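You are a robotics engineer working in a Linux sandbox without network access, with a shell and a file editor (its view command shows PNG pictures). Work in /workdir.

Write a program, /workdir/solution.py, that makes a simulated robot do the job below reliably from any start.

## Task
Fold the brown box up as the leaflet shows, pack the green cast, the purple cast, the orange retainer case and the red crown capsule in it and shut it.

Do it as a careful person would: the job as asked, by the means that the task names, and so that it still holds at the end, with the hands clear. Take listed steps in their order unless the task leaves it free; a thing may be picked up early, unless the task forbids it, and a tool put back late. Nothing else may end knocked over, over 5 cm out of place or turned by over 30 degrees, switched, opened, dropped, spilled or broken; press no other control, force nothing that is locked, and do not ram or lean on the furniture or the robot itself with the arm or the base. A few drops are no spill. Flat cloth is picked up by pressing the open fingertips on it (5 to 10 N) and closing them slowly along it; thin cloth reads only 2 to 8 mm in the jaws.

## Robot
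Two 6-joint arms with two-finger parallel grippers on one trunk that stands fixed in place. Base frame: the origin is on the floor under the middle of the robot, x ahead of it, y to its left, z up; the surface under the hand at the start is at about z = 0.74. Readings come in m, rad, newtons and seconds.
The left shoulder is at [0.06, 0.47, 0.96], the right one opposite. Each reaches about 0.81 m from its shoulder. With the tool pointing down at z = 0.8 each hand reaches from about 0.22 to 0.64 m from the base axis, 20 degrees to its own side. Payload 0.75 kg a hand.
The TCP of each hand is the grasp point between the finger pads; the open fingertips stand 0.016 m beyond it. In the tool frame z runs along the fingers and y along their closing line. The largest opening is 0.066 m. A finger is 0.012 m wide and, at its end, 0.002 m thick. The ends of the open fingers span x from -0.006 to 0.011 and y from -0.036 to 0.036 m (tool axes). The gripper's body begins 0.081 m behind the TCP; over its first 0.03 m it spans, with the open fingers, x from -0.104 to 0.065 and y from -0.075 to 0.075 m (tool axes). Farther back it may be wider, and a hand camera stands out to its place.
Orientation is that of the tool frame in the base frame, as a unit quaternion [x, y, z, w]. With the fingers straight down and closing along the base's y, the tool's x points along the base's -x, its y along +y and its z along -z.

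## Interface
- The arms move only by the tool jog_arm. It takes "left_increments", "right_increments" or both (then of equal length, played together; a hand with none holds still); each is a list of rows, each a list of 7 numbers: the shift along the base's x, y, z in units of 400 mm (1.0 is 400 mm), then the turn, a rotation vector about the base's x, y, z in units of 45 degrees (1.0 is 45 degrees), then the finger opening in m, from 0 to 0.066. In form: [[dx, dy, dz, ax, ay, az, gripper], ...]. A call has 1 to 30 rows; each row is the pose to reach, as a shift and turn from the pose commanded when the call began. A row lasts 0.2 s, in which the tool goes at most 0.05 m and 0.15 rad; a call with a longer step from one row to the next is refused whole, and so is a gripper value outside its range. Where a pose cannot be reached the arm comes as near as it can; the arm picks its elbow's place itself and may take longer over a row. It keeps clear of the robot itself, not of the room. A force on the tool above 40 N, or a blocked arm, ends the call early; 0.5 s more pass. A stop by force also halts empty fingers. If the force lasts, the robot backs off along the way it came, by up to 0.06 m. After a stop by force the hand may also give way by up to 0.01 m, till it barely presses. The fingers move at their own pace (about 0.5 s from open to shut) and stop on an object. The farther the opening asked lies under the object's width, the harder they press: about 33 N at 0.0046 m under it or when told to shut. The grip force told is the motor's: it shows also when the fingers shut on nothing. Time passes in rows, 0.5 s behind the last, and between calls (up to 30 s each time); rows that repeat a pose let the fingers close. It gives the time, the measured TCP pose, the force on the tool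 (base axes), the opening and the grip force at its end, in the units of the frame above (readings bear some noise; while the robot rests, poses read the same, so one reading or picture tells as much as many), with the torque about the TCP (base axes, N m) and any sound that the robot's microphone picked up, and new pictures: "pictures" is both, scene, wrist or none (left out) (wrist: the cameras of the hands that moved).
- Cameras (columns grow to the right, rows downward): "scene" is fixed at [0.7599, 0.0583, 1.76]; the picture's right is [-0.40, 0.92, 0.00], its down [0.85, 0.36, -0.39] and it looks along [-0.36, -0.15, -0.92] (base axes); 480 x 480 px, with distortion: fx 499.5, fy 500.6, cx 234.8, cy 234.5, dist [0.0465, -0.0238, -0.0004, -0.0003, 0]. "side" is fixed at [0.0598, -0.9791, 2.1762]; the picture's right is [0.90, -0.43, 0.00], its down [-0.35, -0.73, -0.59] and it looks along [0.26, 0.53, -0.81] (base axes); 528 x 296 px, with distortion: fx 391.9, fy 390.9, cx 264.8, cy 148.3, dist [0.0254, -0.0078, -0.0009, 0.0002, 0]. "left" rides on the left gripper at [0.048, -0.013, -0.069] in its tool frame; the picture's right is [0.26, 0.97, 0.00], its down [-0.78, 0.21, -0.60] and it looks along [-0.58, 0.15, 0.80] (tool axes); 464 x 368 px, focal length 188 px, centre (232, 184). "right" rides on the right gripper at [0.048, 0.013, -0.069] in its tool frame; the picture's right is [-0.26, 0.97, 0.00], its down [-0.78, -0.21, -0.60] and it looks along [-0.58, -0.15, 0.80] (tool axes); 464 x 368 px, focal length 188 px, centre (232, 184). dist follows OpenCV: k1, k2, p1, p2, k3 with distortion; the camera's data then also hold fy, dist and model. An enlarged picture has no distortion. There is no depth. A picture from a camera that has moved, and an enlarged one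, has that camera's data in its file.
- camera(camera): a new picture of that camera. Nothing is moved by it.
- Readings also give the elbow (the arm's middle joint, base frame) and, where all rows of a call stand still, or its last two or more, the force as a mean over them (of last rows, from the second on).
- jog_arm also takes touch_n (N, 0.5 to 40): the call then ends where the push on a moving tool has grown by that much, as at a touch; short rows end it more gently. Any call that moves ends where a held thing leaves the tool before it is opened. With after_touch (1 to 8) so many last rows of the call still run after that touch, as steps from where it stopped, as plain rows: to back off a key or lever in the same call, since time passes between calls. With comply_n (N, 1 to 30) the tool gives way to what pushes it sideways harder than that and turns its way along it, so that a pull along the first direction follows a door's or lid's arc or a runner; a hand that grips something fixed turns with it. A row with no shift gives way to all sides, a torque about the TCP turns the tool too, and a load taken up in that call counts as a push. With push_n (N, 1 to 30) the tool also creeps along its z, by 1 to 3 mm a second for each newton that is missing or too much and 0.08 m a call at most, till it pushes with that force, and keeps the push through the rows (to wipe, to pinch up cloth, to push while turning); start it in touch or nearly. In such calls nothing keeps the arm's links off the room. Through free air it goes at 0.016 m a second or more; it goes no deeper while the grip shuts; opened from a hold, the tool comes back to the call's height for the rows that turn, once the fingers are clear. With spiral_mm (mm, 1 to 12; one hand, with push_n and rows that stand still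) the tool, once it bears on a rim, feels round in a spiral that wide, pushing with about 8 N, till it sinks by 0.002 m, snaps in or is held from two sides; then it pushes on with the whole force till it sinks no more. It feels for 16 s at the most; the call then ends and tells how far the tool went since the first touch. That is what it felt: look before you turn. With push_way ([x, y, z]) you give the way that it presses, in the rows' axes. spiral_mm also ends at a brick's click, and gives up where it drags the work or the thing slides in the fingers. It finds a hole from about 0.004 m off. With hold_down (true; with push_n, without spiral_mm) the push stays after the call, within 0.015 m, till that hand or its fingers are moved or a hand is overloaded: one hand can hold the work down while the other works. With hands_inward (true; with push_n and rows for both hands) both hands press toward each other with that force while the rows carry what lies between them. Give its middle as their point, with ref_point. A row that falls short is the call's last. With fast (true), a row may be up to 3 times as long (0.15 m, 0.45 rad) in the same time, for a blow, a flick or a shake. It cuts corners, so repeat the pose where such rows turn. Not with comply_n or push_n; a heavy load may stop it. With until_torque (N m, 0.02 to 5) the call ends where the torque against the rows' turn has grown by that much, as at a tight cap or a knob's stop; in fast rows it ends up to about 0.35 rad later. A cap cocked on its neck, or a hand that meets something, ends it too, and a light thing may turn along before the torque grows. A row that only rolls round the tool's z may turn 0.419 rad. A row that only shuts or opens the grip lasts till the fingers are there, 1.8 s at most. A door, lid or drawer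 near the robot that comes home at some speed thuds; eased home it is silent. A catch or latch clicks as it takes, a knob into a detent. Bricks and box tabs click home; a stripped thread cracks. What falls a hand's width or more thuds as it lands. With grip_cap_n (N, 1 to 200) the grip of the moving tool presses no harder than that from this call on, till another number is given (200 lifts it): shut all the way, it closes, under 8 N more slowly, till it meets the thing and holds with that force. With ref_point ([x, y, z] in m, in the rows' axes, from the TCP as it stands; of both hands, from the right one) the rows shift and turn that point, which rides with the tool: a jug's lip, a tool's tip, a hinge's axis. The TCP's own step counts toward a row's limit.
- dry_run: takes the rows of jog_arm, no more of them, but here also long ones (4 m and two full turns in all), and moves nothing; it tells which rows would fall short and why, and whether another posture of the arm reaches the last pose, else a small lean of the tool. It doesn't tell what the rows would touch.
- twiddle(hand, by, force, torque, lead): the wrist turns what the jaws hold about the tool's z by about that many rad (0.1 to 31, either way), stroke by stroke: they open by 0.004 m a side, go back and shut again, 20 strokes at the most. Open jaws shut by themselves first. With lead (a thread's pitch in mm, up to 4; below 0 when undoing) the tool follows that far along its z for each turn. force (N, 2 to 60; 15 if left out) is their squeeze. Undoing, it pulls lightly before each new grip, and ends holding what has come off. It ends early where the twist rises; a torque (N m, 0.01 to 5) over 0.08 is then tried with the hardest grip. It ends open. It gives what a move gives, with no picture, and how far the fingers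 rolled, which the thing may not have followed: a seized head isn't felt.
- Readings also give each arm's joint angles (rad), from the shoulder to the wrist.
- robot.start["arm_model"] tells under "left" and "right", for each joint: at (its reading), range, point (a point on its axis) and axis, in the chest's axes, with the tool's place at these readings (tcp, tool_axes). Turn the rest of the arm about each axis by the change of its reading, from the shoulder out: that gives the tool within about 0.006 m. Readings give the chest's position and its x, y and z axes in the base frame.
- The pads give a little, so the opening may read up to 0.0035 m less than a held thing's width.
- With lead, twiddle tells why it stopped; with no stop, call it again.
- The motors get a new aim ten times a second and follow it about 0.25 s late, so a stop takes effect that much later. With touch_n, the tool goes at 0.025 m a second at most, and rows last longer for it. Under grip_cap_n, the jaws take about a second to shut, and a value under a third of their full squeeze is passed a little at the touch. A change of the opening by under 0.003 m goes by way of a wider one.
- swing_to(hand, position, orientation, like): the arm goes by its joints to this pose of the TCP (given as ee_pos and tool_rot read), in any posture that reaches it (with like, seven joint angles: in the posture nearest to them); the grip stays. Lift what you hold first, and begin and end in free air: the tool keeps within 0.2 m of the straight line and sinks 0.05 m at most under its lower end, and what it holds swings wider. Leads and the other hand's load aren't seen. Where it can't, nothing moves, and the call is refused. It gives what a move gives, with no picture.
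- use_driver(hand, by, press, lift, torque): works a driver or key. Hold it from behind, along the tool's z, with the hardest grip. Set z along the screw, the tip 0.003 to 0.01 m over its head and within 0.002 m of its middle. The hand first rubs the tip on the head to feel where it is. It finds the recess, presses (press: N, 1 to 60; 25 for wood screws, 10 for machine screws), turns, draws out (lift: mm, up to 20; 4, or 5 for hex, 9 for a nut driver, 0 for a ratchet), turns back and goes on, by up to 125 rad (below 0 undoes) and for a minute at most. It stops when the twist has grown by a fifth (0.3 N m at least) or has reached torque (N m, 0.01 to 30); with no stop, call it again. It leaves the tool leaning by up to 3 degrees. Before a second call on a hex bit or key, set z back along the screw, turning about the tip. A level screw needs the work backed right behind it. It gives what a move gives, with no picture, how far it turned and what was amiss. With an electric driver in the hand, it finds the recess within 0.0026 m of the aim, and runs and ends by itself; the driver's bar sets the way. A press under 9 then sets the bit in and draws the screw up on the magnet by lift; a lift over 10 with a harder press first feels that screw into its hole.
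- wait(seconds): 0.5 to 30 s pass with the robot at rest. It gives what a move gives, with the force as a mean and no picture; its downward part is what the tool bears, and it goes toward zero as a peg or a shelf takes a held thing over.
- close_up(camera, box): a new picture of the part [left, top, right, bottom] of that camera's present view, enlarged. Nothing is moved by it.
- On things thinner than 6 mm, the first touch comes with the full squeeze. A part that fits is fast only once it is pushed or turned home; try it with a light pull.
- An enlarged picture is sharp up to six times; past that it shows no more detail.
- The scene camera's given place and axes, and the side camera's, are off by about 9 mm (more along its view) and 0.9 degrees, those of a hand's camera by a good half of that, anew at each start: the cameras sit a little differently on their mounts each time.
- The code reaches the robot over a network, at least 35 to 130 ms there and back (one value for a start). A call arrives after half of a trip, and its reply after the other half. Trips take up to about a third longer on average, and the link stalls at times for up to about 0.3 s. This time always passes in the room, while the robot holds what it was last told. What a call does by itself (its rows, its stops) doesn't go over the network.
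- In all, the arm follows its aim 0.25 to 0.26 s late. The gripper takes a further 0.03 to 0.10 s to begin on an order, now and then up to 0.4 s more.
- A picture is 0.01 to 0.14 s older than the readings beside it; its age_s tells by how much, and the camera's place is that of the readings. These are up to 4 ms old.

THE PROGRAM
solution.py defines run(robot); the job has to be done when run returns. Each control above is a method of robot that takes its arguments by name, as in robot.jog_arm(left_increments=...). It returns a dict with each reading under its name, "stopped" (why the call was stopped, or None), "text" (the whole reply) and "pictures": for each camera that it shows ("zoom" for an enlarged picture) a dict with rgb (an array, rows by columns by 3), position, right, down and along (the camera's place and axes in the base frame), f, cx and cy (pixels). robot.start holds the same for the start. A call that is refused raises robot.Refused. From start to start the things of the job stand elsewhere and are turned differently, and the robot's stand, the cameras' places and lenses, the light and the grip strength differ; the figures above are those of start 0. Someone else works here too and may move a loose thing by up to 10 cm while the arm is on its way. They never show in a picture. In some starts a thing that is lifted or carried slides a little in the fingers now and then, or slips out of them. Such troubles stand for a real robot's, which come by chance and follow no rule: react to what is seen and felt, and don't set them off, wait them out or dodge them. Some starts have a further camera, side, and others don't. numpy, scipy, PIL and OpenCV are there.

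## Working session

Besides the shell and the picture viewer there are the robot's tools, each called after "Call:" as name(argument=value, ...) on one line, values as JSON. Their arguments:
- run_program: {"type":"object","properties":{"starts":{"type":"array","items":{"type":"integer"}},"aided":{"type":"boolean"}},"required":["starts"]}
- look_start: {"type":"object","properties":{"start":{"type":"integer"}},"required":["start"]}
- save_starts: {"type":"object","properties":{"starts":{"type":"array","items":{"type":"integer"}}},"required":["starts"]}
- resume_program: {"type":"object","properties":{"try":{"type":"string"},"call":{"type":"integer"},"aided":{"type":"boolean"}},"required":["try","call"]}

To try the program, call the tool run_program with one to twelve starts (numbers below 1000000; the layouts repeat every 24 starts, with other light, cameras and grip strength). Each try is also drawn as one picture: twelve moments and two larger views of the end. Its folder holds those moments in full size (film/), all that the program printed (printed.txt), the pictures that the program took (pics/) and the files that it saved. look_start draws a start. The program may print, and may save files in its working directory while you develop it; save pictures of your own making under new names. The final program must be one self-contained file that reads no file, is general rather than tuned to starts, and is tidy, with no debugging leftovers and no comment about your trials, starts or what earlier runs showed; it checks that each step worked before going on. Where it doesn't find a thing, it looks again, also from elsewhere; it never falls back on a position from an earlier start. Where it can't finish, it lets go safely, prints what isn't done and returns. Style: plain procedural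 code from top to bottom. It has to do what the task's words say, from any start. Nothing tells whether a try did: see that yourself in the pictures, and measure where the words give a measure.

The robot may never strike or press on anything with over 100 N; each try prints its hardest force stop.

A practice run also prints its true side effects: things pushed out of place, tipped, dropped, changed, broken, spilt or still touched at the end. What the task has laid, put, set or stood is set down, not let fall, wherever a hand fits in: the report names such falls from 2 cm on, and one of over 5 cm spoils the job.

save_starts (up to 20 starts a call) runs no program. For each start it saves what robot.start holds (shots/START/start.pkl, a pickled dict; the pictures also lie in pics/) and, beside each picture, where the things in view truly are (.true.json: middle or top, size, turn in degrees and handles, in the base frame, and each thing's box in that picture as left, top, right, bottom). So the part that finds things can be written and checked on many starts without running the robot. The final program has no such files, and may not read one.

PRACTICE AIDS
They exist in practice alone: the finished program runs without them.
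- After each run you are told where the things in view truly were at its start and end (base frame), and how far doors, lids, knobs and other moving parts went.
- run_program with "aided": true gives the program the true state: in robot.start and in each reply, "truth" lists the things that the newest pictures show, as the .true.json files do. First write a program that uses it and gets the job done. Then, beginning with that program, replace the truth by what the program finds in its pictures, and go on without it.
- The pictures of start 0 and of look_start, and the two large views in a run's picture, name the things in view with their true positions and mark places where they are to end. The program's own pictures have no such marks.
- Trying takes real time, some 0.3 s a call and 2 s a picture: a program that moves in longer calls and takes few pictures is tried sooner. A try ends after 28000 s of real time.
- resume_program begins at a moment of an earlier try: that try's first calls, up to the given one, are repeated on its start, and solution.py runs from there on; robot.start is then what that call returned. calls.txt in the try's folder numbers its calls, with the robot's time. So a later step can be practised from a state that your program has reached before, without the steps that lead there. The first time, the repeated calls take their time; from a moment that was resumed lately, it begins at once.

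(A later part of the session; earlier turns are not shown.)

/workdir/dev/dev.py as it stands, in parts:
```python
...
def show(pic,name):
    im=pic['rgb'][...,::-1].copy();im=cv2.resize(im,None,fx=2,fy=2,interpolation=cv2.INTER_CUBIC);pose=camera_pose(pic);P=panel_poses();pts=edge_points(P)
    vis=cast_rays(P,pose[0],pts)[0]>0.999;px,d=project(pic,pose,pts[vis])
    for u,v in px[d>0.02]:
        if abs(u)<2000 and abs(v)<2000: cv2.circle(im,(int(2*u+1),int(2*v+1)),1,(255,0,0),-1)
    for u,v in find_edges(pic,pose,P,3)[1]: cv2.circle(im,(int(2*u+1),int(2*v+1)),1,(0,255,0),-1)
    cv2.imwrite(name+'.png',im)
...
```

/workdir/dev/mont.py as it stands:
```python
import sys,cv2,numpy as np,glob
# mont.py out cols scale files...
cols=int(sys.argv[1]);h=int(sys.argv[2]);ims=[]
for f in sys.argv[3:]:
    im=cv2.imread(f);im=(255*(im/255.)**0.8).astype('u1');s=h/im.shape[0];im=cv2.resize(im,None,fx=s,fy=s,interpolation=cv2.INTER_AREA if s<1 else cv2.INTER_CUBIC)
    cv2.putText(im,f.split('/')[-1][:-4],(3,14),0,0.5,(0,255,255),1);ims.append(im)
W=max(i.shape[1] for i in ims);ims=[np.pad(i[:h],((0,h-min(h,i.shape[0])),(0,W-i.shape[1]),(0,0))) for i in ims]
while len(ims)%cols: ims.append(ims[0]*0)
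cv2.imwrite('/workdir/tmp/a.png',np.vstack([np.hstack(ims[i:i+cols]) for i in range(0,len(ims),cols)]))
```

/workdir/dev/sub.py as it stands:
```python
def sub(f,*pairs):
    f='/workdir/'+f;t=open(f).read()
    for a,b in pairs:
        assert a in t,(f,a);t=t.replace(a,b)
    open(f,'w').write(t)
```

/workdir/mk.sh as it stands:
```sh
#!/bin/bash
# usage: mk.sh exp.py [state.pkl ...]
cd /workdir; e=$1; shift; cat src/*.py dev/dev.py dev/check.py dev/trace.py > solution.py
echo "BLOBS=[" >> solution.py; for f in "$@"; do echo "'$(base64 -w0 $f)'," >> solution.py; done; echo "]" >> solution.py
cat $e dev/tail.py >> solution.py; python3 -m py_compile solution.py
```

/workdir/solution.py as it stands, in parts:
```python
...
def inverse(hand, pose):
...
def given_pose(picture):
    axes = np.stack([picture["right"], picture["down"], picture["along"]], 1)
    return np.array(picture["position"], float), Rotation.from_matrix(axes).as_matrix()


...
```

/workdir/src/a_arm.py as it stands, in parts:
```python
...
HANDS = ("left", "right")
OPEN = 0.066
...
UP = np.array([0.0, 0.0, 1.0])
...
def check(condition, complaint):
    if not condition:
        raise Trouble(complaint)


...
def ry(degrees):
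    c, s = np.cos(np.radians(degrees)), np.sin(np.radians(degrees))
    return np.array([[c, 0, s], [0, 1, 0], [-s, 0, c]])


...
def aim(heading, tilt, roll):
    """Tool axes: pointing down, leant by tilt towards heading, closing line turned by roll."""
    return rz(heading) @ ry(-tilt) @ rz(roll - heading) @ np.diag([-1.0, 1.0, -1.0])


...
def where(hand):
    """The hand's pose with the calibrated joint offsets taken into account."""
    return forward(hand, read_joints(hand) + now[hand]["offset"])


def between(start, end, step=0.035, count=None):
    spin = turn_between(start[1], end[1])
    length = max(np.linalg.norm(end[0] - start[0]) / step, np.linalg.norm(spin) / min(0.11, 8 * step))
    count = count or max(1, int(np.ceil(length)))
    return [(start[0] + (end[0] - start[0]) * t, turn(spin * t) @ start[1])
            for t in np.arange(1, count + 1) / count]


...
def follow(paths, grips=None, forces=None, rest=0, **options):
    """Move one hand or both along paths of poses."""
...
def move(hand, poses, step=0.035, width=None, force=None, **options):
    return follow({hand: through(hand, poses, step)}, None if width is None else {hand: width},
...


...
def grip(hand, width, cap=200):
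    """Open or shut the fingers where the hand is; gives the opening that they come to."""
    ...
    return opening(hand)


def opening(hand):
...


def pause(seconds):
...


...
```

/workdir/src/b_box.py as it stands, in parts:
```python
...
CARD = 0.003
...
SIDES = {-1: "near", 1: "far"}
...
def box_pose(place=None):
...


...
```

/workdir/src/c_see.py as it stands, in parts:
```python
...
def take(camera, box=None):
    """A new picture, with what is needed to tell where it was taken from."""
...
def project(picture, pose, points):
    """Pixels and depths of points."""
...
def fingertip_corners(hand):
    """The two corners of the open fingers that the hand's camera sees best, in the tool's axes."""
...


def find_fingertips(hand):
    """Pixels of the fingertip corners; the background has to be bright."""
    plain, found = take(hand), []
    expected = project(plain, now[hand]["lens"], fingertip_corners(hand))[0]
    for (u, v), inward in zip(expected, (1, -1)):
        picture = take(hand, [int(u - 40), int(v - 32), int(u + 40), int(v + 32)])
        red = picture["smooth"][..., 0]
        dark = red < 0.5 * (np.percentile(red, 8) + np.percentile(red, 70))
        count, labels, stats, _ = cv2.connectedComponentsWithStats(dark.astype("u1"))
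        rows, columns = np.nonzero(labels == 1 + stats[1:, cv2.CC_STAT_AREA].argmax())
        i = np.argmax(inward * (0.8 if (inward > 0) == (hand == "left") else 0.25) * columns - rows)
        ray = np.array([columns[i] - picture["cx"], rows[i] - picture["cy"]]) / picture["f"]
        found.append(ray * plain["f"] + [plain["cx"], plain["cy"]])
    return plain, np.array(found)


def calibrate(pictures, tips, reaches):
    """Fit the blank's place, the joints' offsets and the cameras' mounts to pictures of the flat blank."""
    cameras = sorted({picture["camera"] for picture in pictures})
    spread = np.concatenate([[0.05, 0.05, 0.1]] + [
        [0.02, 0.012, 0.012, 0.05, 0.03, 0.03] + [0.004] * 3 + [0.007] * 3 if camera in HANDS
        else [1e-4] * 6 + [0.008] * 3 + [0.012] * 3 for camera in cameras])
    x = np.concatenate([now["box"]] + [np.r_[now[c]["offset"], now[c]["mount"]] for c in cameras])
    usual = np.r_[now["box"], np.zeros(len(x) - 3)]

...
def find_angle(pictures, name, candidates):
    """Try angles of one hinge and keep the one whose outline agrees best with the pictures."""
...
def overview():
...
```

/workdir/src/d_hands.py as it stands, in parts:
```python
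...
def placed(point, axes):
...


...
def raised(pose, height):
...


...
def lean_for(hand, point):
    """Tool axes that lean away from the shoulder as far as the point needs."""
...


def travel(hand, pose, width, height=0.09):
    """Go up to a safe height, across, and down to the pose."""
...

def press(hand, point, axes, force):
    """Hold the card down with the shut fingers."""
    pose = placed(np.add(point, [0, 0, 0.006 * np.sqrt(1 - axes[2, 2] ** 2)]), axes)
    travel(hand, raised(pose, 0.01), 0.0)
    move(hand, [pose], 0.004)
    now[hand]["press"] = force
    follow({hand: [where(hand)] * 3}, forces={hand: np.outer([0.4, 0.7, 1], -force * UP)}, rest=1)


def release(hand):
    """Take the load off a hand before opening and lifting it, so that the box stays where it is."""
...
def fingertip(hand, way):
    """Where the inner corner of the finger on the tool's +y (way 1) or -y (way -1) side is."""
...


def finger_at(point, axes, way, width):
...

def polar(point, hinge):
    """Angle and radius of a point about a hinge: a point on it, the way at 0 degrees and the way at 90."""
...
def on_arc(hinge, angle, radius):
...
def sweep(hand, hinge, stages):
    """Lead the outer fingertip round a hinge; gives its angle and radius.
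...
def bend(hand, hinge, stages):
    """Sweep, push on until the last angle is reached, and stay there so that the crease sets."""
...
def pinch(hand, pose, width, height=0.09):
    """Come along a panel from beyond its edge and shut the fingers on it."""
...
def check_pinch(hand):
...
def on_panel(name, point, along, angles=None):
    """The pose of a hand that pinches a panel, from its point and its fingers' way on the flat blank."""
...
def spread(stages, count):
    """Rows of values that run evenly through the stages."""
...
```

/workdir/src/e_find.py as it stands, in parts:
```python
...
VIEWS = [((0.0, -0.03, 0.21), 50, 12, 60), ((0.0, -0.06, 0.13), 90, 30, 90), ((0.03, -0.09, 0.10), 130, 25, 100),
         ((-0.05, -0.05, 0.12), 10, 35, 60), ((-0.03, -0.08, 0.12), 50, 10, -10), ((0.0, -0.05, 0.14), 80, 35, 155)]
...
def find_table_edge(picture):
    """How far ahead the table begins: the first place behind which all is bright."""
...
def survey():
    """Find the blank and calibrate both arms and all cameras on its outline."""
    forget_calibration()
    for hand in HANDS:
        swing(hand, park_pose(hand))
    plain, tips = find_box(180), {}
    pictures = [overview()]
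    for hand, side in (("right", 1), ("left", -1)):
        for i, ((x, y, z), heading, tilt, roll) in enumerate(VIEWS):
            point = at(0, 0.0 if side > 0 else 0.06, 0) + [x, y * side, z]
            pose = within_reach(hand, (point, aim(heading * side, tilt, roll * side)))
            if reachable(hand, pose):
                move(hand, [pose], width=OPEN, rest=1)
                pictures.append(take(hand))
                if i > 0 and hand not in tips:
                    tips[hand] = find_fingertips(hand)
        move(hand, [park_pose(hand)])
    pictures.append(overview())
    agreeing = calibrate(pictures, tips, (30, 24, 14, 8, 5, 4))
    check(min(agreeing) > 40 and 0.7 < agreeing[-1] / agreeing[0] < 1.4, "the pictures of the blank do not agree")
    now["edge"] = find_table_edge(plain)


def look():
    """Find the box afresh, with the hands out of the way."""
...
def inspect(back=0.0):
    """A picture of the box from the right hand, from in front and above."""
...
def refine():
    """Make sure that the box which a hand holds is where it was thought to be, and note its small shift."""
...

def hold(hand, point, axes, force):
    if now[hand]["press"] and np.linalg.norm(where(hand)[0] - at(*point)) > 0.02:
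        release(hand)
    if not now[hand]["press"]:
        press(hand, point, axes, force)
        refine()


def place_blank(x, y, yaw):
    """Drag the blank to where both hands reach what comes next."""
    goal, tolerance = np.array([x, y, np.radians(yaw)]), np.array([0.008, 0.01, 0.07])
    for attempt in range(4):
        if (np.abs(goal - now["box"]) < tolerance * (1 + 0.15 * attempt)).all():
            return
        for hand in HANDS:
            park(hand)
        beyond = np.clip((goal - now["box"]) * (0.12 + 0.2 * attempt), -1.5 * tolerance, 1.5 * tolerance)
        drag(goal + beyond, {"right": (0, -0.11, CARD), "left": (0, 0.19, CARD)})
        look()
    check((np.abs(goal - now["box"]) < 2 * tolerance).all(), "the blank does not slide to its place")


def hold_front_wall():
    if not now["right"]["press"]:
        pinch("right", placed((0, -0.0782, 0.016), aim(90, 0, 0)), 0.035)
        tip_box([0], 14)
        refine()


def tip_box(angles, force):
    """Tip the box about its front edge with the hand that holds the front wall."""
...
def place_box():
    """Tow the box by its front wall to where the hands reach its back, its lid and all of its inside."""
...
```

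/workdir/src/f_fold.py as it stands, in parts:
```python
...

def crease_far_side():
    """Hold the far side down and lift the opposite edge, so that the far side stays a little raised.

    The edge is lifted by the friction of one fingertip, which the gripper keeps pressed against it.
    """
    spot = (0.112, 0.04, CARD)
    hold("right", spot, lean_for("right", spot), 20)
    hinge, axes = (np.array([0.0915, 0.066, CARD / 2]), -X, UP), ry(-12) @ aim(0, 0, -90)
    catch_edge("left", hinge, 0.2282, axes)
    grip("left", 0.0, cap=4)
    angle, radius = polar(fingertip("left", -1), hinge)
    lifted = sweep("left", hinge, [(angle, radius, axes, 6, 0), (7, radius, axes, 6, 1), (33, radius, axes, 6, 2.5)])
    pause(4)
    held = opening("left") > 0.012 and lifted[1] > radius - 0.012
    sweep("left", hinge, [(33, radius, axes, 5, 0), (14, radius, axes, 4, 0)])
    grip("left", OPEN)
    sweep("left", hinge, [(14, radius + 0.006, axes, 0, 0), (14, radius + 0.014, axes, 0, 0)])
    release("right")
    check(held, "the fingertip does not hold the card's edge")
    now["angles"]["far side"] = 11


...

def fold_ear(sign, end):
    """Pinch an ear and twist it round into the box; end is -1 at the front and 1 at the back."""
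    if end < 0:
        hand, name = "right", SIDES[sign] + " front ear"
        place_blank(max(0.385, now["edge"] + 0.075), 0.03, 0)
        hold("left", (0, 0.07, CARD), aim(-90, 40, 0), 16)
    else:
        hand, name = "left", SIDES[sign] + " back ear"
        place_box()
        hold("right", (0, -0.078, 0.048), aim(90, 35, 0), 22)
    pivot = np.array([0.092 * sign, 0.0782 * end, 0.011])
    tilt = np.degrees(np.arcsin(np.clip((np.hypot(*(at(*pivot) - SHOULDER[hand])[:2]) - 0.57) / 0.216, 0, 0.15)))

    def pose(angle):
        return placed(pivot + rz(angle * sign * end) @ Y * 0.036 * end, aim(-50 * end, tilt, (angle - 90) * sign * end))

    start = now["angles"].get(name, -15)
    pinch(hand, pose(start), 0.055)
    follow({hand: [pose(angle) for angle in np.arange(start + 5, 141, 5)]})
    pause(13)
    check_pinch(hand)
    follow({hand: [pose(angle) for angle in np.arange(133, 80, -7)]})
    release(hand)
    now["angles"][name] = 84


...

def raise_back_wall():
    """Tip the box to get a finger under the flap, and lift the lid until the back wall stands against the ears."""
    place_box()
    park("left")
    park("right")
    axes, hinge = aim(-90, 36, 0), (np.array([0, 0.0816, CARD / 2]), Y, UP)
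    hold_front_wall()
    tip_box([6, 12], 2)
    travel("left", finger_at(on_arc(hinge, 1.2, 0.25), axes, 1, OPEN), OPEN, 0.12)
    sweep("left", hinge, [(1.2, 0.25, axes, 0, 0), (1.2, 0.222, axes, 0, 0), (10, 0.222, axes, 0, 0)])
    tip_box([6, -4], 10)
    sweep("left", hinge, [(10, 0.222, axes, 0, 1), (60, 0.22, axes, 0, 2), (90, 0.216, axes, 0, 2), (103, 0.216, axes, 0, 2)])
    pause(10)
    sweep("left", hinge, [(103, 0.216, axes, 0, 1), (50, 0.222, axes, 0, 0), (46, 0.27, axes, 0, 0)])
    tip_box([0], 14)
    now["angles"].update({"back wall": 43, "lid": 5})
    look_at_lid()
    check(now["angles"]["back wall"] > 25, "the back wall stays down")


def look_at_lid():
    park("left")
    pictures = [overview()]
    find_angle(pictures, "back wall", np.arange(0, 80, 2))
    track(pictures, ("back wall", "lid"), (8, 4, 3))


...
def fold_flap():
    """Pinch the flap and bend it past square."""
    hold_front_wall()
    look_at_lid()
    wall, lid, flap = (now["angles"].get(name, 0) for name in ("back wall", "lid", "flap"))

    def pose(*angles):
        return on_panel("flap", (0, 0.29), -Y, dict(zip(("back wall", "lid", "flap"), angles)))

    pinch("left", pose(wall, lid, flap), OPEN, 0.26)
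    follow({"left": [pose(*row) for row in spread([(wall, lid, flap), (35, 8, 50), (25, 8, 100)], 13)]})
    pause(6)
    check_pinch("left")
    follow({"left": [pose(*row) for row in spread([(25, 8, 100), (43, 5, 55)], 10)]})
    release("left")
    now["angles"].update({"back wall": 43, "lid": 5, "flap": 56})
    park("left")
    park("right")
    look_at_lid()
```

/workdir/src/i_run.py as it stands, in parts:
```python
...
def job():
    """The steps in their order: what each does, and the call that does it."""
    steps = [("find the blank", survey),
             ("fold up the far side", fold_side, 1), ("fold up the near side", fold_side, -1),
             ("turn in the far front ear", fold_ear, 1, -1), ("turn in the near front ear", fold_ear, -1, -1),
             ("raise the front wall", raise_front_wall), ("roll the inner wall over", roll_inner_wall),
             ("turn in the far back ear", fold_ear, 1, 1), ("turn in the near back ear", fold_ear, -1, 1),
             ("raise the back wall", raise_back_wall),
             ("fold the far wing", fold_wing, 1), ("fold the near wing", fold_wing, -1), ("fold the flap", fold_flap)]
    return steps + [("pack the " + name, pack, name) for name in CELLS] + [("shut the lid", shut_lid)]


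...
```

View /workdir/tmp/a.png

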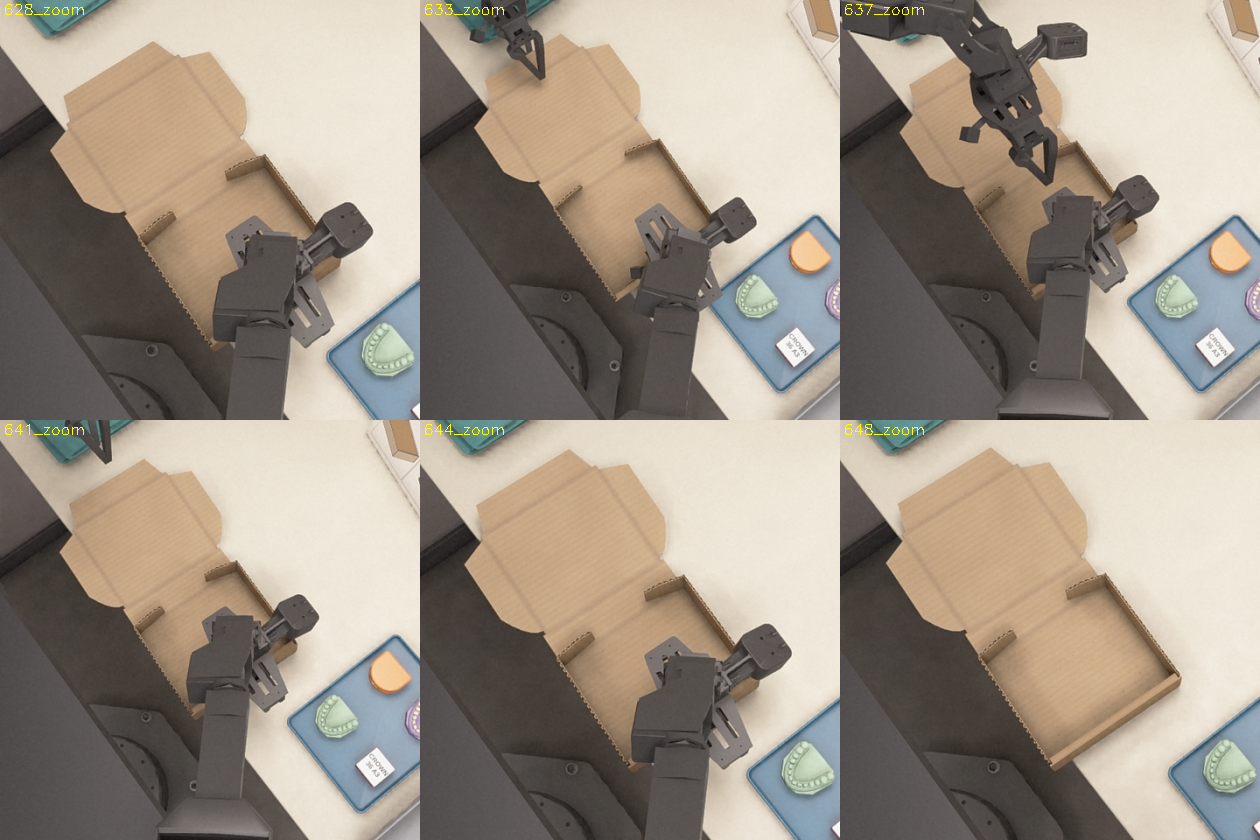

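```bash
cd /workdir && cat > dev/off.py <<'EOF'
# offline helpers: load(run, state), pic(run, file)
import sys,pickle,json,cv2,numpy as np
sys.path.insert(0,'/workdir')
import solution as s
now=s.now
def load(run,st):
    now.update(pickle.load(open(f'/workdir/runs/{run}/state_{st}.pkl','rb')))
def pic(run,name,camera=None):
    p=json.load(open(f'/workdir/runs/{run}/pics/{name}.json'));p['rgb']=cv2.imread(f'/workdir/runs/{run}/pics/{name}.png')[...,::-1].copy()
    c=name.split('_')[1];p['camera']=camera or ('scene' if c=='zoom' else c)
    p['smooth']=cv2.GaussianBlur(p['rgb'].astype('f4'),(0,0),0.7)
    if p['camera'] in s.HANDS:
        lens,la=s.given_pose(p);n=now[p['camera']]['lens'];a=la@n[1].T;p['joints']=s.inverse(p['camera'],(lens-a@n[0],a))
    return p
EOF
ls runs/041_start5/pics | grep png | awk -F_ '$1>195 && $1<235' | tr '\n' ' '; echo; ls runs/041_start17/pics | grep png | awk -F_ '$1>150 && $1<190' | tr '\n' ' '; cat runs/041_start5/pics/$(ls runs/041_start5/pics | grep right.json | tail -1)
```

```text
196_zoom.png 198_zoom.png 202_zoom.png 204_zoom.png 208_zoom.png 212_right.png 214_scene.png 215_zoom.png 216_zoom.png 231_scene.png 232_zoom.png 233_zoom.png 
154_scene.png 155_zoom.png 156_zoom.png 160_zoom.png 161_zoom.png 167_zoom.png 169_zoom.png 173_zoom.png 175_zoom.png 179_zoom.png 183_right.png 185_zoom.png {"position": [0.2777, -0.139, 0.9859], "right": [-0.7874, 0.615, -0.0436], "down": [0.4856, 0.6621, 0.5708], "along": [0.3799, 0.4283, -0.8199], "f": 188.1, "cx": 232.0, "cy": 184.0, "age_s": 0.05}
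```

```bash
cd /workdir && cat > tmp/o.py <<'EOF'
import sys;sys.path.insert(0,'dev')
from off import *
for run,st,a,b,box in (('041_start5','02','208_zoom','212_right',(0.3742,0.0332,-0.4157)),('041_start17','03','179_zoom','183_right',None)):
    load(run,st)
    if box: now['box']=np.array(box)
    now['angles'].update({'near side':88,'far side':90,'near front ear':-17,'near back ear':-17,'far front ear':-24,'far back ear':-24})
    for n in (a,b): s.show(pic(run,n),'tmp/'+run+n)
EOF
python3 tmp/o.py; python3 dev/mont.py 2 560 tmp/041_start5208_zoom.png tmp/041_start5212_right.png tmp/041_start17179_zoom.png tmp/041_start17183_right.png
```

```text
(no output)
```

View /workdir/tmp/a.png

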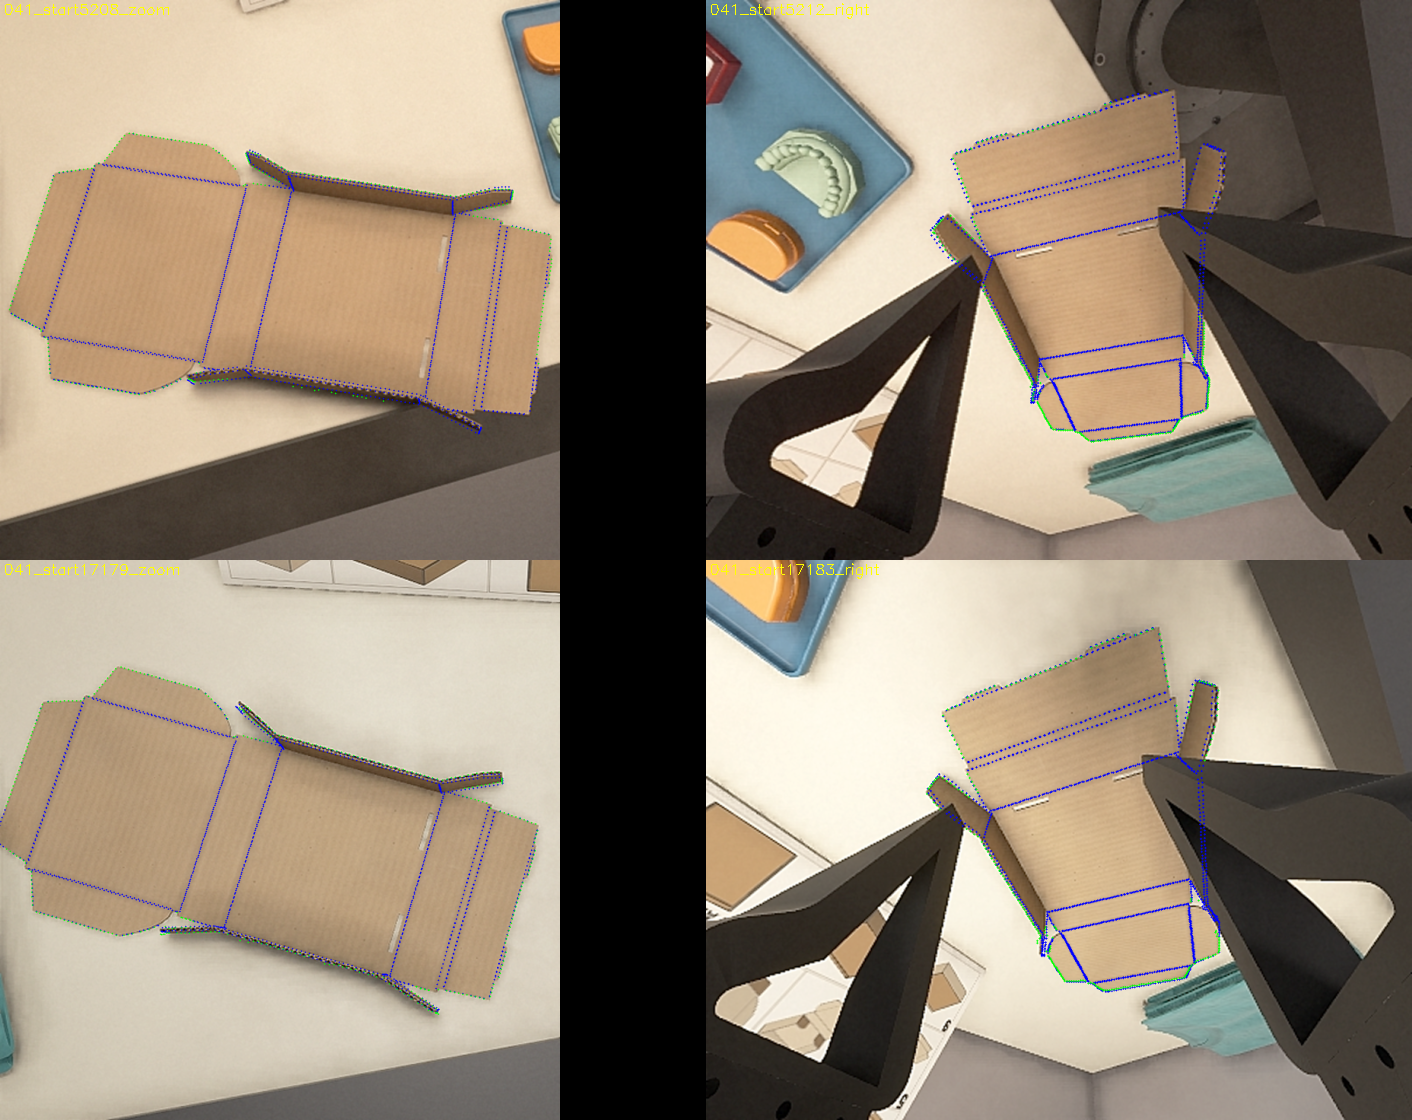

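```bash
cd /workdir && cat > tmp/o.py <<'EOF'
import sys;sys.path.insert(0,'dev')
from off import *
import glob
ims=[]
for st in (0,1,5,12,17,22):
    run='041_start%d'%st;load(run,'01')
    print(st,'edge %.3f'%now['edge'],'box',now['box'].round(3),'scene',(now['scene']['mount']*1000).round(0))
    for h in s.HANDS: print('   ',h,np.degrees(now[h]['offset']).round(1),(now[h]['mount'][:3]*1000).round(1),np.degrees(now[h]['mount'][3:]).round(1))
    z=sorted(glob.glob(f'runs/{run}/pics/0[0-4]?_zoom.png'))[1:5]
    ims+=z
print(' '.join(ims),file=open('tmp/l','w'))
EOF
python3 tmp/o.py; python3 dev/mont.py 8 140 $(cat tmp/l)
```

```text
0 edge 0.252 box [0.43  0.031 0.005] scene [-15.   4.   3.  -3.   1.  -8.]
    left [-0.2 -1.1  1.3  0.9  1.1 -9.9] [ 7.1  4.5 -0.5] [-0.1 -0.3  5.8]
    right [ 0.4  0.3 -0.5 -0.5  2.   3.7] [ 6.3  4.9 -1.2] [ 0.  -0.7  0.3]
1 edge 0.209 box [ 0.356  0.016 -0.537] scene [ -3.  -2.   8.  16.   2. -13.]
    left [ 0.1 -0.   0.1  0.5  0.1  2.1] [-6.3 -2.   1.5] [-0.1 -0.5  0.2]
    right [-1.8 -0.2  0.2  4.6 -0.  -2.4] [ 4.4  2.8 -7.2] [ 0.  -0.6 -0. ]
5 edge 0.258 box [ 0.393  0.047 -0.277] scene [  8. -15.   0.  -0.  -6.  25.]
    left [ 1.8 -0.5  0.6 -2.5  1.9  0.6] [-1.2 -3.  -4. ] [ 0.  -0.3 -0.6]
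    right [-0.2 -0.3  0.5  2.3 -1.8  0.5] [ 4.2 -1.  -4.5] [-0.   0.3  0.5]
12 edge 0.210 box [0.403 0.047 0.366] scene [12. -5. -4. 15. -4. -5.]
    left [-1.5  0.3 -0.5  3.8 -0.3  2.9] [-9.7  0.2  3.6] [-0.6  0.  -0.6]
    right [-0.4  0.   0.   0.6 -0.3 -2.9] [ 0.2 -3.1  3.5] [ 0.2 -0.2  0.2]
17 edge 0.174 box [ 0.291 -0.053 -0.134] scene [ 6. -9. -5.  1.  2. -0.]
    left [-0.3  0.4 -0.4  1.2 -0.4 -0.1] [-9.9 -1.8 13.8] [-0.1 -0.1  0.1]
    right [-0.6  0.2 -0.2  0.6  0.4 -3.8] [-4.4  4.3 -6.3] [-0.9  0.1  4.2]
22 edge 0.304 box [ 0.436  0.025 -0.094] scene [-1. -3. 11.  7. 19. -3.]
    left [ 0.6 -0.4  0.3 -1.6  0.8 -1.4] [0.9 3.4 2. ] [-0.  -0.3  2.7]
    right [-0.4  0.3 -0.5  0.8  1.4  2. ] [-6.6  4.7  2.8] [-0.2 -0.6 -0.2]
```

View /workdir/tmp/a.png

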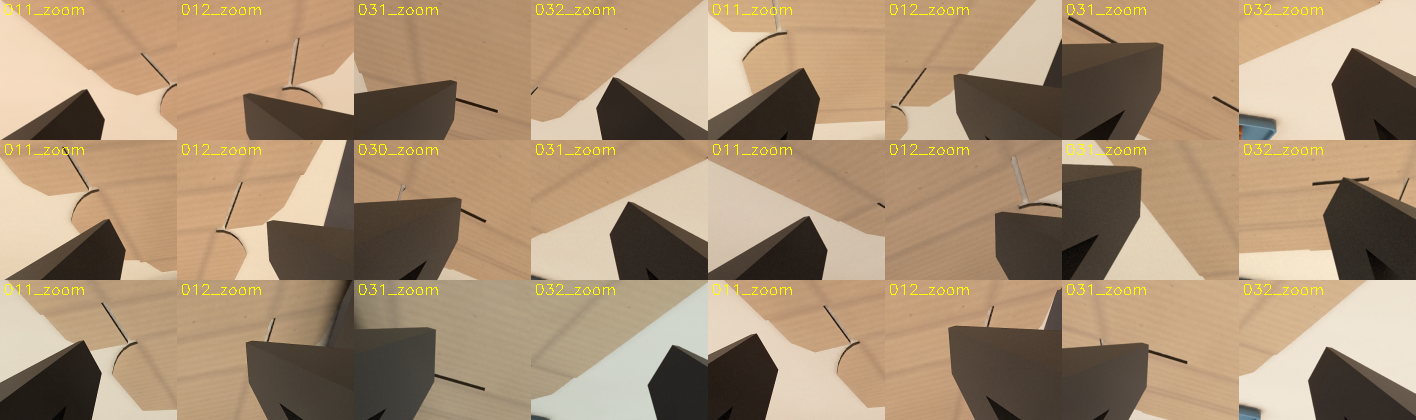

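```bash
cd /workdir && cp -r src bak/src_041
PYTHONPATH=dev python3 - <<'EOF'
from sub import sub
s=open('src/c_see.py').read()
a=s.index('def find_fingertips');b=s.index('def calibrate')
s=s[:a]+'''def fingertip_views(hand, plain):
    """An enlarged picture of each fingertip."""
    expected = project(plain, now[hand]["lens"], fingertip_corners(hand))[0]
    return [take(hand, [int(u - 44), int(v - 36), int(u + 44), int(v + 36)]) for u, v in expected]


def find_fingertips(hand, plain, views):
    """Pixels of the fingertip corners; the fingers are what is dark in all the views."""
    found = []
    for pictures, inward in zip(zip(*views), (1, -1)):
        red = np.max([picture["smooth"][..., 0] for picture in pictures], 0)
        dark = red < 0.5 * (np.percentile(red, 8) + np.percentile(red, 80))
        _, labels, stats, _ = cv2.connectedComponentsWithStats(dark.astype("u1"))
        rows, columns = np.nonzero(labels == 1 + stats[1:, cv2.CC_STAT_AREA].argmax())
        i = np.argmax(inward * (0.8 if (inward > 0) == (hand == "left") else 0.25) * columns - rows)
        ray = np.array([columns[i] - pictures[0]["cx"], rows[i] - pictures[0]["cy"]]) / pictures[0]["f"]
        found.append(ray * plain["f"] + [plain["cx"], plain["cy"]])
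    return plain, np.array(found)


'''+s[b:]
open('src/c_see.py','w').write(s)
sub('src/e_find.py',
('''        for i, ((x, y, z), heading, tilt, roll) in enumerate(VIEWS):
''','''        views = []
        for (x, y, z), heading, tilt, roll in VIEWS:
'''),
('''                if i > 0 and hand not in tips:
                    tips[hand] = find_fingertips(hand)
''','''                if len(views) < 3:
                    views.append(fingertip_views(hand, pictures[-1]))
        tips[hand] = find_fingertips(hand, pictures[-1], views)
'''),
('''    now["edge"] = find_table_edge(plain)''','''    check(all(np.abs(now[hand]["mount"][3:]).max() < 0.035 for hand in HANDS), "the fingertips are not seen rightly")
    now["edge"] = find_table_edge(plain)'''),
('''def hold(hand, point, axes, force):
''','''def hold(hand, point, axes, force, pull=0):
'''),
('''        press(hand, point, axes, force)
        refine()''','''        press(hand, point, axes, force, pull)
        refine()'''),
('''def hold_front_wall():
    if not now["right"]["press"]:
        pinch("right", placed((0, -0.0782, 0.016), aim(90, 0, 0)), 0.035)
        tip_box([0], 14)
        refine()
''','''def hold_front_wall(x=0.0):
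    """Pinch the front wall with the right hand, this far from its middle, and press the box down."""
    pose = placed((x, -0.0782, 0.016), aim(90, 0, 0))
    if now["right"]["press"] and np.linalg.norm(where("right")[0] - pose[0]) > 0.02:
        release("right")
    if not now["right"]["press"]:
        pinch("right", pose, 0.035)
        move("right", [pose], force=-14 * UP)
        now["right"]["press"] = 14
        refine()
'''))
sub('src/d_hands.py',
('''def press(hand, point, axes, force):
    """Hold the card down with the shut fingers."""
    pose = placed(np.add(point, [0, 0, 0.006 * np.sqrt(1 - axes[2, 2] ** 2)]), axes)
    travel(hand, raised(pose, 0.01), 0.0)
    move(hand, [pose], 0.004)
    now[hand]["press"] = force
    follow({hand: [where(hand)] * 3}, forces={hand: np.outer([0.4, 0.7, 1], -force * UP)}, rest=1)
''','''def press(hand, point, axes, force, pull=0):
    """Hold the card down with the shut fingers; a pull along it braces the soft arm against a push to come."""
    pose = placed(np.add(point, [0, 0, 0.006 * np.sqrt(1 - axes[2, 2] ** 2)]), axes)
    travel(hand, raised(pose, 0.01), 0.0)
    move(hand, [pose], 0.004)
    now[hand]["press"] = force
    forces = np.outer([0.4, 0.7, 1, 1], -force * UP) + np.outer([0, 0, 0, 1], box_pose()[1] @ (pull + np.zeros(3)))
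    follow({hand: [where(hand)] * 4}, forces={hand: forces}, rest=1)
'''))
s=open('src/f_fold.py').read()
a=s.index('def crease_far_side');b=s.index('def fold_ear')
s=s[:a]+'''def crease_sides():
    """Hold the far side down, lift the blank by its near edge and twist the near side, so that both stay raised.

    The edge is lifted by the friction of one fingertip, which the gripper keeps pressed against it.
    """
    place_blank(max(0.375, now["edge"] + 0.115), 0.045, -25)
    spot = (0.112, 0.04, CARD)
    hold("right", spot, lean_for("right", spot), 20, -4 * X)
    hinge, axes = (np.array([0.0915, 0.066, CARD / 2]), -X, UP), ry(-12) @ aim(0, 0, -90)

    def pose(tilt, slope):
        return placed(on_arc(hinge, tilt, 0.183) + ry(slope - 90) @ UP * 0.025, ry(slope - 78) @ axes)

    beside = finger_at(on_arc(hinge, 0, 0.2325), axes, -1, OPEN)
    travel("left", raised(beside, 0.016), OPEN)
    move("left", [beside], 0.004, force=-7 * UP, rest=1)
    grip("left", 0.054, cap=10)
    grip("left", 0.0, cap=5)
    angle, radius = polar(fingertip("left", -1), hinge)
    sweep("left", hinge, [(angle, radius, axes, 5, -2), (3, radius, axes, 6, 1), (40, radius, axes, 6, 2.5)])
    widths = np.linspace(opening("left"), 0, 6)
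    follow({"left": between(where("left"), pose(39, 78), count=6)}, {"left": widths}, rest=1, grip_cap_n=200)
    check_pinch("left")
    pause(6)
    follow({"left": [pose(*row) for row in spread([(39, 78), (20, 98)], 12)]})
    pause(3)
    check_pinch("left")
    follow({"left": [pose(*row) for row in spread([(20, 98), (19, 65)], 7)]})
    release("left")
    release("right")
    now["angles"].update({"far side": 18, "near side": 40})
    look()


def fold_side(sign):
    """Get a finger under a side and bend it far past upright, so that it springs back to upright."""
    name, (hand, helper) = SIDES[sign] + " side", HANDS[::-sign]
    place_blank(max(0.375, now["edge"] + 0.11), 0.045, -25)
    along = -0.055 if sign > 0 else 0.06
    hold(helper, (-0.01 * sign, -0.7 * along, CARD), aim(-90 * sign, 33, -90 * sign - 30), 22)
    lean = 12 + max(0, now["box"][0] - 0.375) * 300 * (sign > 0)
    low, high = (ry(tilt * sign) @ aim(90 * sign, lean, 90 * sign) for tilt in (20, 8))
    hinge, under = (np.array([0.0915 * sign, along, CARD / 2]), sign * X, UP), np.clip(now["angles"][name] - 14, 2, 25)
    travel(hand, finger_at(on_arc(hinge, under, 0.06) + 0.012 * UP, low, -1, OPEN), OPEN)
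    bend(hand, hinge, [(under + 10, 0.064, low, 0, 0), (under, 0.056, low, 0, 0), (under, 0.038, low, 5, 0),
                       (under + 16, 0.038, low, 6, 6), (48, 0.036, low, 3, 6), (75, 0.035, high, 0, 5),
                       (130, 0.035, high, 0, 5), (147, 0.035, high, 0, 9)])
    sweep(hand, hinge, [(142, 0.035, high, 0, 4), (76, 0.037, high, 0, 0), (68, 0.06, high, 0, 0)])
    now["angles"].update({name: 89, SIDES[sign] + " front ear": -22, SIDES[sign] + " back ear": -22})
    look()
    check(find_angle([overview(), inspect()], name, np.arange(0, 96, 5)) > 62, "the %s does not stand" % name)
    now["angles"][name] = 89


'''+s[b:]
a=s.index('def raise_back_wall');b=s.index('def look_at_lid')
s=s[:a]+'''def flap_pose(wall, lid, flap):
    return on_panel("flap", (0, 0.29), -Y, {"back wall": wall, "lid": lid, "flap": flap})


def raise_back_wall():
    """Tip the box to pinch the flap, and lead the lid up until the back wall stands against the ears."""
    place_box()
    hold_front_wall()
    wall, lid = (now["angles"].get(name, 0) for name in ("back wall", "lid"))
    if wall + lid < 20:
        tip_box([6, 12], 2)
        wall, lid = wall + 12, lid + 10
    pinch("left", flap_pose(wall, lid, 5), OPEN, 0.16)
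    tip_box([6, -4], 10)
    path = [flap_pose(*row) for row in spread([(wall, lid, 5), (50, 6, -8), (90, 6, -12)], 12)]
    follow({"left": path}, forces={"left": np.array([-3 * axes[:, 2] for _, axes in path])})
    pause(10)
    check_pinch("left")
    follow({"left": [flap_pose(*row) for row in spread([(90, 6, -12), (46, 6, 0)], 12)]})
    release("left")
    tip_box([0], 14)
    now["angles"].update({"back wall": 44, "lid": 3})
    look_at_lid()
    check(now["angles"]["back wall"] > 25, "the back wall stays down")


'''+s[b:]
open('src/f_fold.py','w').write(s)
sub('src/f_fold.py',
('''
    def pose(*angles):
        return on_panel("flap", (0, 0.29), -Y, dict(zip(("back wall", "lid", "flap"), angles)))

    pinch("left", pose(wall, lid, flap), OPEN, 0.26)
    follow({"left": [pose(*row)''','''    pinch("left", flap_pose(wall, lid, flap), OPEN, 0.26)
    follow({"left": [flap_pose(*row)'''),
('[pose(*row) for row in spread([(25, 8, 100)','[flap_pose(*row) for row in spread([(25, 8, 100)'),
('''        hold("right", (0, -0.078, 0.048), aim(90, 35, 0), 22)
''','''        hold_front_wall(-0.055 * sign)
'''))
sub('src/i_run.py',('''("find the blank", survey),
''','''("find the blank", survey), ("crease the sides", crease_sides),
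'''),('range(4)','range(5)'))
EOF
cat tmp/e.py; ./mk.sh tmp/e.py && for e in 0.2 0.305; do echo EDGE $e; python3 dev/fake.py $e | grep '!!\|##\|Try' | cut -c1-220; done
```

```text
CHECK[0]=False
EDGE 0.2
## crease the sides
## fold up the far side
## fold up the near side
## turn in the far front ear
## turn in the near front ear
  !! right travel<pinch<g reach 0.550 pitch 1.15 roll 2.92 lift 1.02 
  !! right move<pinch<g reach 0.442 pitch 0.91 roll 2.92 lift 0.81 
  !! right pinch<g<fold_ear reach 0.440 pitch 0.82 roll 2.92 lift 0.81 
## raise the front wall
## roll the inner wall over
## turn in the far back ear
  !! right pinch<g<place_box reach 0.537 pitch 1.11 roll 0.84 lift 1.07 finger/front wall -0 finger/wall top -0 finger/inner wall -1
  !! right move<place_box<fold_ear reach 0.537 pitch 1.11 roll 0.90 lift 1.07 finger/front wall -0 finger/wall top -0 finger/inner wall -1
  !! right pinch<g<hold_front_wall reach 0.457 pitch 0.87 roll 0.99 lift 0.84 finger/front wall -0 finger/wall top -0 finger/inner wall -1
  !! right move<hold_front_wall<fold_ear reach 0.457 pitch 0.87 roll 0.99 lift 0.84 finger/front wall -0 finger/wall top -0 finger/inner wall -1
## turn in the near back ear
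  !! right release<hold_front_wall<fold_ear reach 0.459 pitch 0.94 roll 0.99 lift 0.84 finger/front wall -0 finger/wall top -0 finger/inner wall -1
  !! right pinch<g<hold_front_wall reach 0.525 pitch 1.07 roll 0.82 lift 1.03 finger/front wall -0 finger/wall top -0 finger/inner wall -1
  !! right move<hold_front_wall<fold_ear reach 0.525 pitch 1.07 roll 0.82 lift 1.03 finger/front wall -0 finger/wall top -0 finger/inner wall -1
  !! left travel<pinch<g reach 0.550 pitch 1.17 roll 2.93 lift 1.02 
  !! left move<pinch<g reach 0.440 pitch 0.91 roll 2.93 lift 0.80 
  !! left pinch<g<fold_ear reach 0.437 pitch 0.81 roll 2.93 lift 0.80 
  !! left fold_ear<do<do reach 0.514 pitch 1.02 roll 2.84 lift 1.01 dummy/other rail -1 dummy/other cam -6
  !! left fold_ear<do<do reach 0.513 pitch 1.02 roll 1.03 lift 1.00 dummy/other rail -1 dummy/other cam -0
## raise the back wall
  !! right release<hold_front_wall<raise_back_wall reach 0.527 pitch 1.13 roll 0.82 lift 1.03 finger/front wall -0 finger/wall top -0 finger/inner wall -1
  !! right pinch<g<hold_front_wall reach 0.489 pitch 0.96 roll 0.90 lift 0.92 finger/front wall -0 finger/wall top -0 finger/inner wall -1
  !! right move<hold_front_wall<raise_back_wall reach 0.489 pitch 0.96 roll 0.90 lift 0.92 finger/front wall -0 finger/wall top -0 finger/inner wall -1
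  !! right move<tip_box<raise_back_wall reach 0.481 pitch 0.89 roll 0.86 lift 0.90 finger/front wall -0 finger/wall top -1 finger/inner wall 0
  !! right move<tip_box<raise_back_wall reach 0.501 pitch 1.05 roll 0.94 lift 0.96 finger/front wall -0 finger/wall top -1 finger/inner wall -1
  !! right move<tip_box<raise_back_wall reach 0.495 pitch 1.00 roll 0.92 lift 0.94 finger/front wall -0 finger/wall top -1 finger/inner wall -1
## fold the far wing
  !! left pinch<g<fold_wing reach 0.485 pitch 1.01 roll 0.20 lift 0.82 finger/lid 3 finger/far wing 2
  !! left fold_wing<do<do reach 0.515 pitch 1.16 roll 2.45 lift 0.83 rail/flap -1 finger/lid -1 finger/flap -1 finger/far wing 2
  !! left fold_wing<do<do reach 0.503 pitch 1.05 roll 2.08 lift 0.75 rail/flap 3 finger/lid -1 finger/flap -1
## fold the near wing
  !! left pinch<g<fold_wing reach 0.285 pitch 0.68 roll 0.52 lift 0.31 finger/lid 3
  !! left fold_wing<do<do reach 0.436 pitch 1.31 roll 2.70 lift 0.64 rail/flap 0 finger/lid -1 finger/flap -1
  !! left fold_wing<do<do reach 0.436 pitch 1.28 roll 2.64 lift 0.62 rail/flap 2 finger/lid -1 finger/flap -1
## fold the flap
  !! left pinch<g<fold_flap reach 0.379 pitch 0.92 roll 0.33 lift 0.45 finger/flap 2
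  !! left fold_flap<do<do reach 0.521 pitch 1.71 roll 0.90 lift 0.95 finger/lid -1 finger/flap -1
  !! left fold_flap<do<do reach 0.518 pitch 1.68 roll 0.89 lift 0.91 finger/lid -1 finger/flap -1
  !! right release<park<fold_flap reach 0.491 pitch 1.02 roll 0.90 lift 0.92 finger/front wall -0 finger/wall top -0 finger/inner wall -1
## pack the green cast
## pack the purple cast
## pack the orange retainer case
## pack the red crown capsule
## shut the lid
  !! left shut_lid<do<do reach 0.466 pitch 0.95 roll 0.72 lift 0.85 finger/lid -1 finger/flap -1
  !! left shut_lid<do<do reach 0.472 pitch 0.66 roll 0.23 lift 0.86 finger/lid -1
  !! right shut_lid<do<do reach 0.389 pitch 0.61 roll 0.51 lift 0.70 finger/flap 1
  !! right shut_lid<do<do reach 0.387 pitch 0.60 roll 0.58 lift 0.74 finger/flap -1
  !! right move<shut_lid<do reach 0.384 pitch 0.62 roll 0.56 lift 0.72 finger/flap -1
  !! right move<shut_lid<do reach 0.481 pitch 0.96 roll 0.82 lift 0.82 finger/lid -1 finger/flap -1
EDGE 0.305
## crease the sides
## fold up the far side
## fold up the near side
## turn in the far front ear
## turn in the near front ear
  !! right travel<pinch<g reach 0.550 pitch 1.17 roll 2.94 lift 1.02 
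  !! right move<pinch<g reach 0.439 pitch 0.90 roll 2.94 lift 0.80 
  !! right pinch<g<fold_ear reach 0.437 pitch 0.81 roll 2.94 lift 0.80 
## raise the front wall
## roll the inner wall over
## turn in the far back ear
  !! right pinch<g<place_box reach 0.533 pitch 1.09 roll 0.85 lift 1.06 finger/front wall -0 finger/wall top -0 finger/inner wall -1
  !! right move<place_box<fold_ear reach 0.533 pitch 1.10 roll 0.90 lift 1.05 finger/front wall -0 finger/wall top -0 finger/inner wall -1
  !! right pinch<g<hold_front_wall reach 0.457 pitch 0.87 roll 0.99 lift 0.84 finger/front wall -0 finger/wall top -0 finger/inner wall -1
  !! right move<hold_front_wall<fold_ear reach 0.457 pitch 0.87 roll 0.99 lift 0.84 finger/front wall -0 finger/wall top -0 finger/inner wall -1
## turn in the near back ear
  !! right release<hold_front_wall<fold_ear reach 0.459 pitch 0.94 roll 0.99 lift 0.84 finger/front wall -0 finger/wall top -0 finger/inner wall -1
  !! right pinch<g<hold_front_wall reach 0.525 pitch 1.07 roll 0.82 lift 1.03 finger/front wall -0 finger/wall top -0 finger/inner wall -1
  !! right move<hold_front_wall<fold_ear reach 0.525 pitch 1.07 roll 0.82 lift 1.03 finger/front wall -0 finger/wall top -0 finger/inner wall -1
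  !! left travel<pinch<g reach 0.550 pitch 1.17 roll 2.93 lift 1.02 
  !! left move<pinch<g reach 0.440 pitch 0.91 roll 2.93 lift 0.80 
  !! left pinch<g<fold_ear reach 0.437 pitch 0.81 roll 2.93 lift 0.80 
  !! left fold_ear<do<do reach 0.514 pitch 1.02 roll 2.84 lift 1.01 dummy/other rail -1 dummy/other cam -6
  !! left fold_ear<do<do reach 0.513 pitch 1.02 roll 1.03 lift 1.00 dummy/other rail -1 dummy/other cam -0
## raise the back wall
  !! right release<hold_front_wall<raise_back_wall reach 0.527 pitch 1.13 roll 0.82 lift 1.03 finger/front wall -0 finger/wall top -0 finger/inner wall -1
  !! right pinch<g<hold_front_wall reach 0.489 pitch 0.96 roll 0.90 lift 0.92 finger/front wall -0 finger/wall top -0 finger/inner wall -1
  !! right move<hold_front_wall<raise_back_wall reach 0.489 pitch 0.96 roll 0.90 lift 0.92 finger/front wall -0 finger/wall top -0 finger/inner wall -1
  !! right move<tip_box<raise_back_wall reach 0.481 pitch 0.89 roll 0.86 lift 0.90 finger/front wall -0 finger/wall top -1 finger/inner wall 0
  !! right move<tip_box<raise_back_wall reach 0.501 pitch 1.05 roll 0.94 lift 0.96 finger/front wall -0 finger/wall top -1 finger/inner wall -1
  !! right move<tip_box<raise_back_wall reach 0.495 pitch 1.00 roll 0.92 lift 0.94 finger/front wall -0 finger/wall top -1 finger/inner wall -1
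## fold the far wing
  !! left pinch<g<fold_wing reach 0.485 pitch 1.01 roll 0.20 lift 0.82 finger/lid 3 finger/far wing 2
  !! left fold_wing<do<do reach 0.515 pitch 1.16 roll 2.45 lift 0.83 rail/flap -1 finger/lid -1 finger/flap -1 finger/far wing 2
  !! left fold_wing<do<do reach 0.503 pitch 1.05 roll 2.08 lift 0.75 rail/flap 3 finger/lid -1 finger/flap -1
## fold the near wing
  !! left pinch<g<fold_wing reach 0.285 pitch 0.68 roll 0.52 lift 0.31 finger/lid 3
  !! left fold_wing<do<do reach 0.436 pitch 1.31 roll 2.70 lift 0.64 rail/flap 0 finger/lid -1 finger/flap -1
  !! left fold_wing<do<do reach 0.436 pitch 1.28 roll 2.64 lift 0.62 rail/flap 2 finger/lid -1 finger/flap -1
## fold the flap
  !! left pinch<g<fold_flap reach 0.379 pitch 0.92 roll 0.33 lift 0.45 finger/flap 2
  !! left fold_flap<do<do reach 0.521 pitch 1.71 roll 0.90 lift 0.95 finger/lid -1 finger/flap -1
  !! left fold_flap<do<do reach 0.518 pitch 1.68 roll 0.89 lift 0.91 finger/lid -1 finger/flap -1
  !! right release<park<fold_flap reach 0.491 pitch 1.02 roll 0.90 lift 0.92 finger/front wall -0 finger/wall top -0 finger/inner wall -1
## pack the green cast
## pack the purple cast
## pack the orange retainer case
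## pack the red crown capsule
## shut the lid
  !! left shut_lid<do<do reach 0.466 pitch 0.95 roll 0.72 lift 0.85 finger/lid -1 finger/flap -1
  !! left shut_lid<do<do reach 0.472 pitch 0.66 roll 0.23 lift 0.86 finger/lid -1
  !! right shut_lid<do<do reach 0.389 pitch 0.61 roll 0.51 lift 0.70 finger/flap 1
  !! right shut_lid<do<do reach 0.387 pitch 0.60 roll 0.58 lift 0.74 finger/flap -1
  !! right move<shut_lid<do reach 0.384 pitch 0.62 roll 0.56 lift 0.72 finger/flap -1
  !! right move<shut_lid<do reach 0.481 pitch 0.96 roll 0.82 lift 0.82 finger/lid -1 finger/flap -1
```

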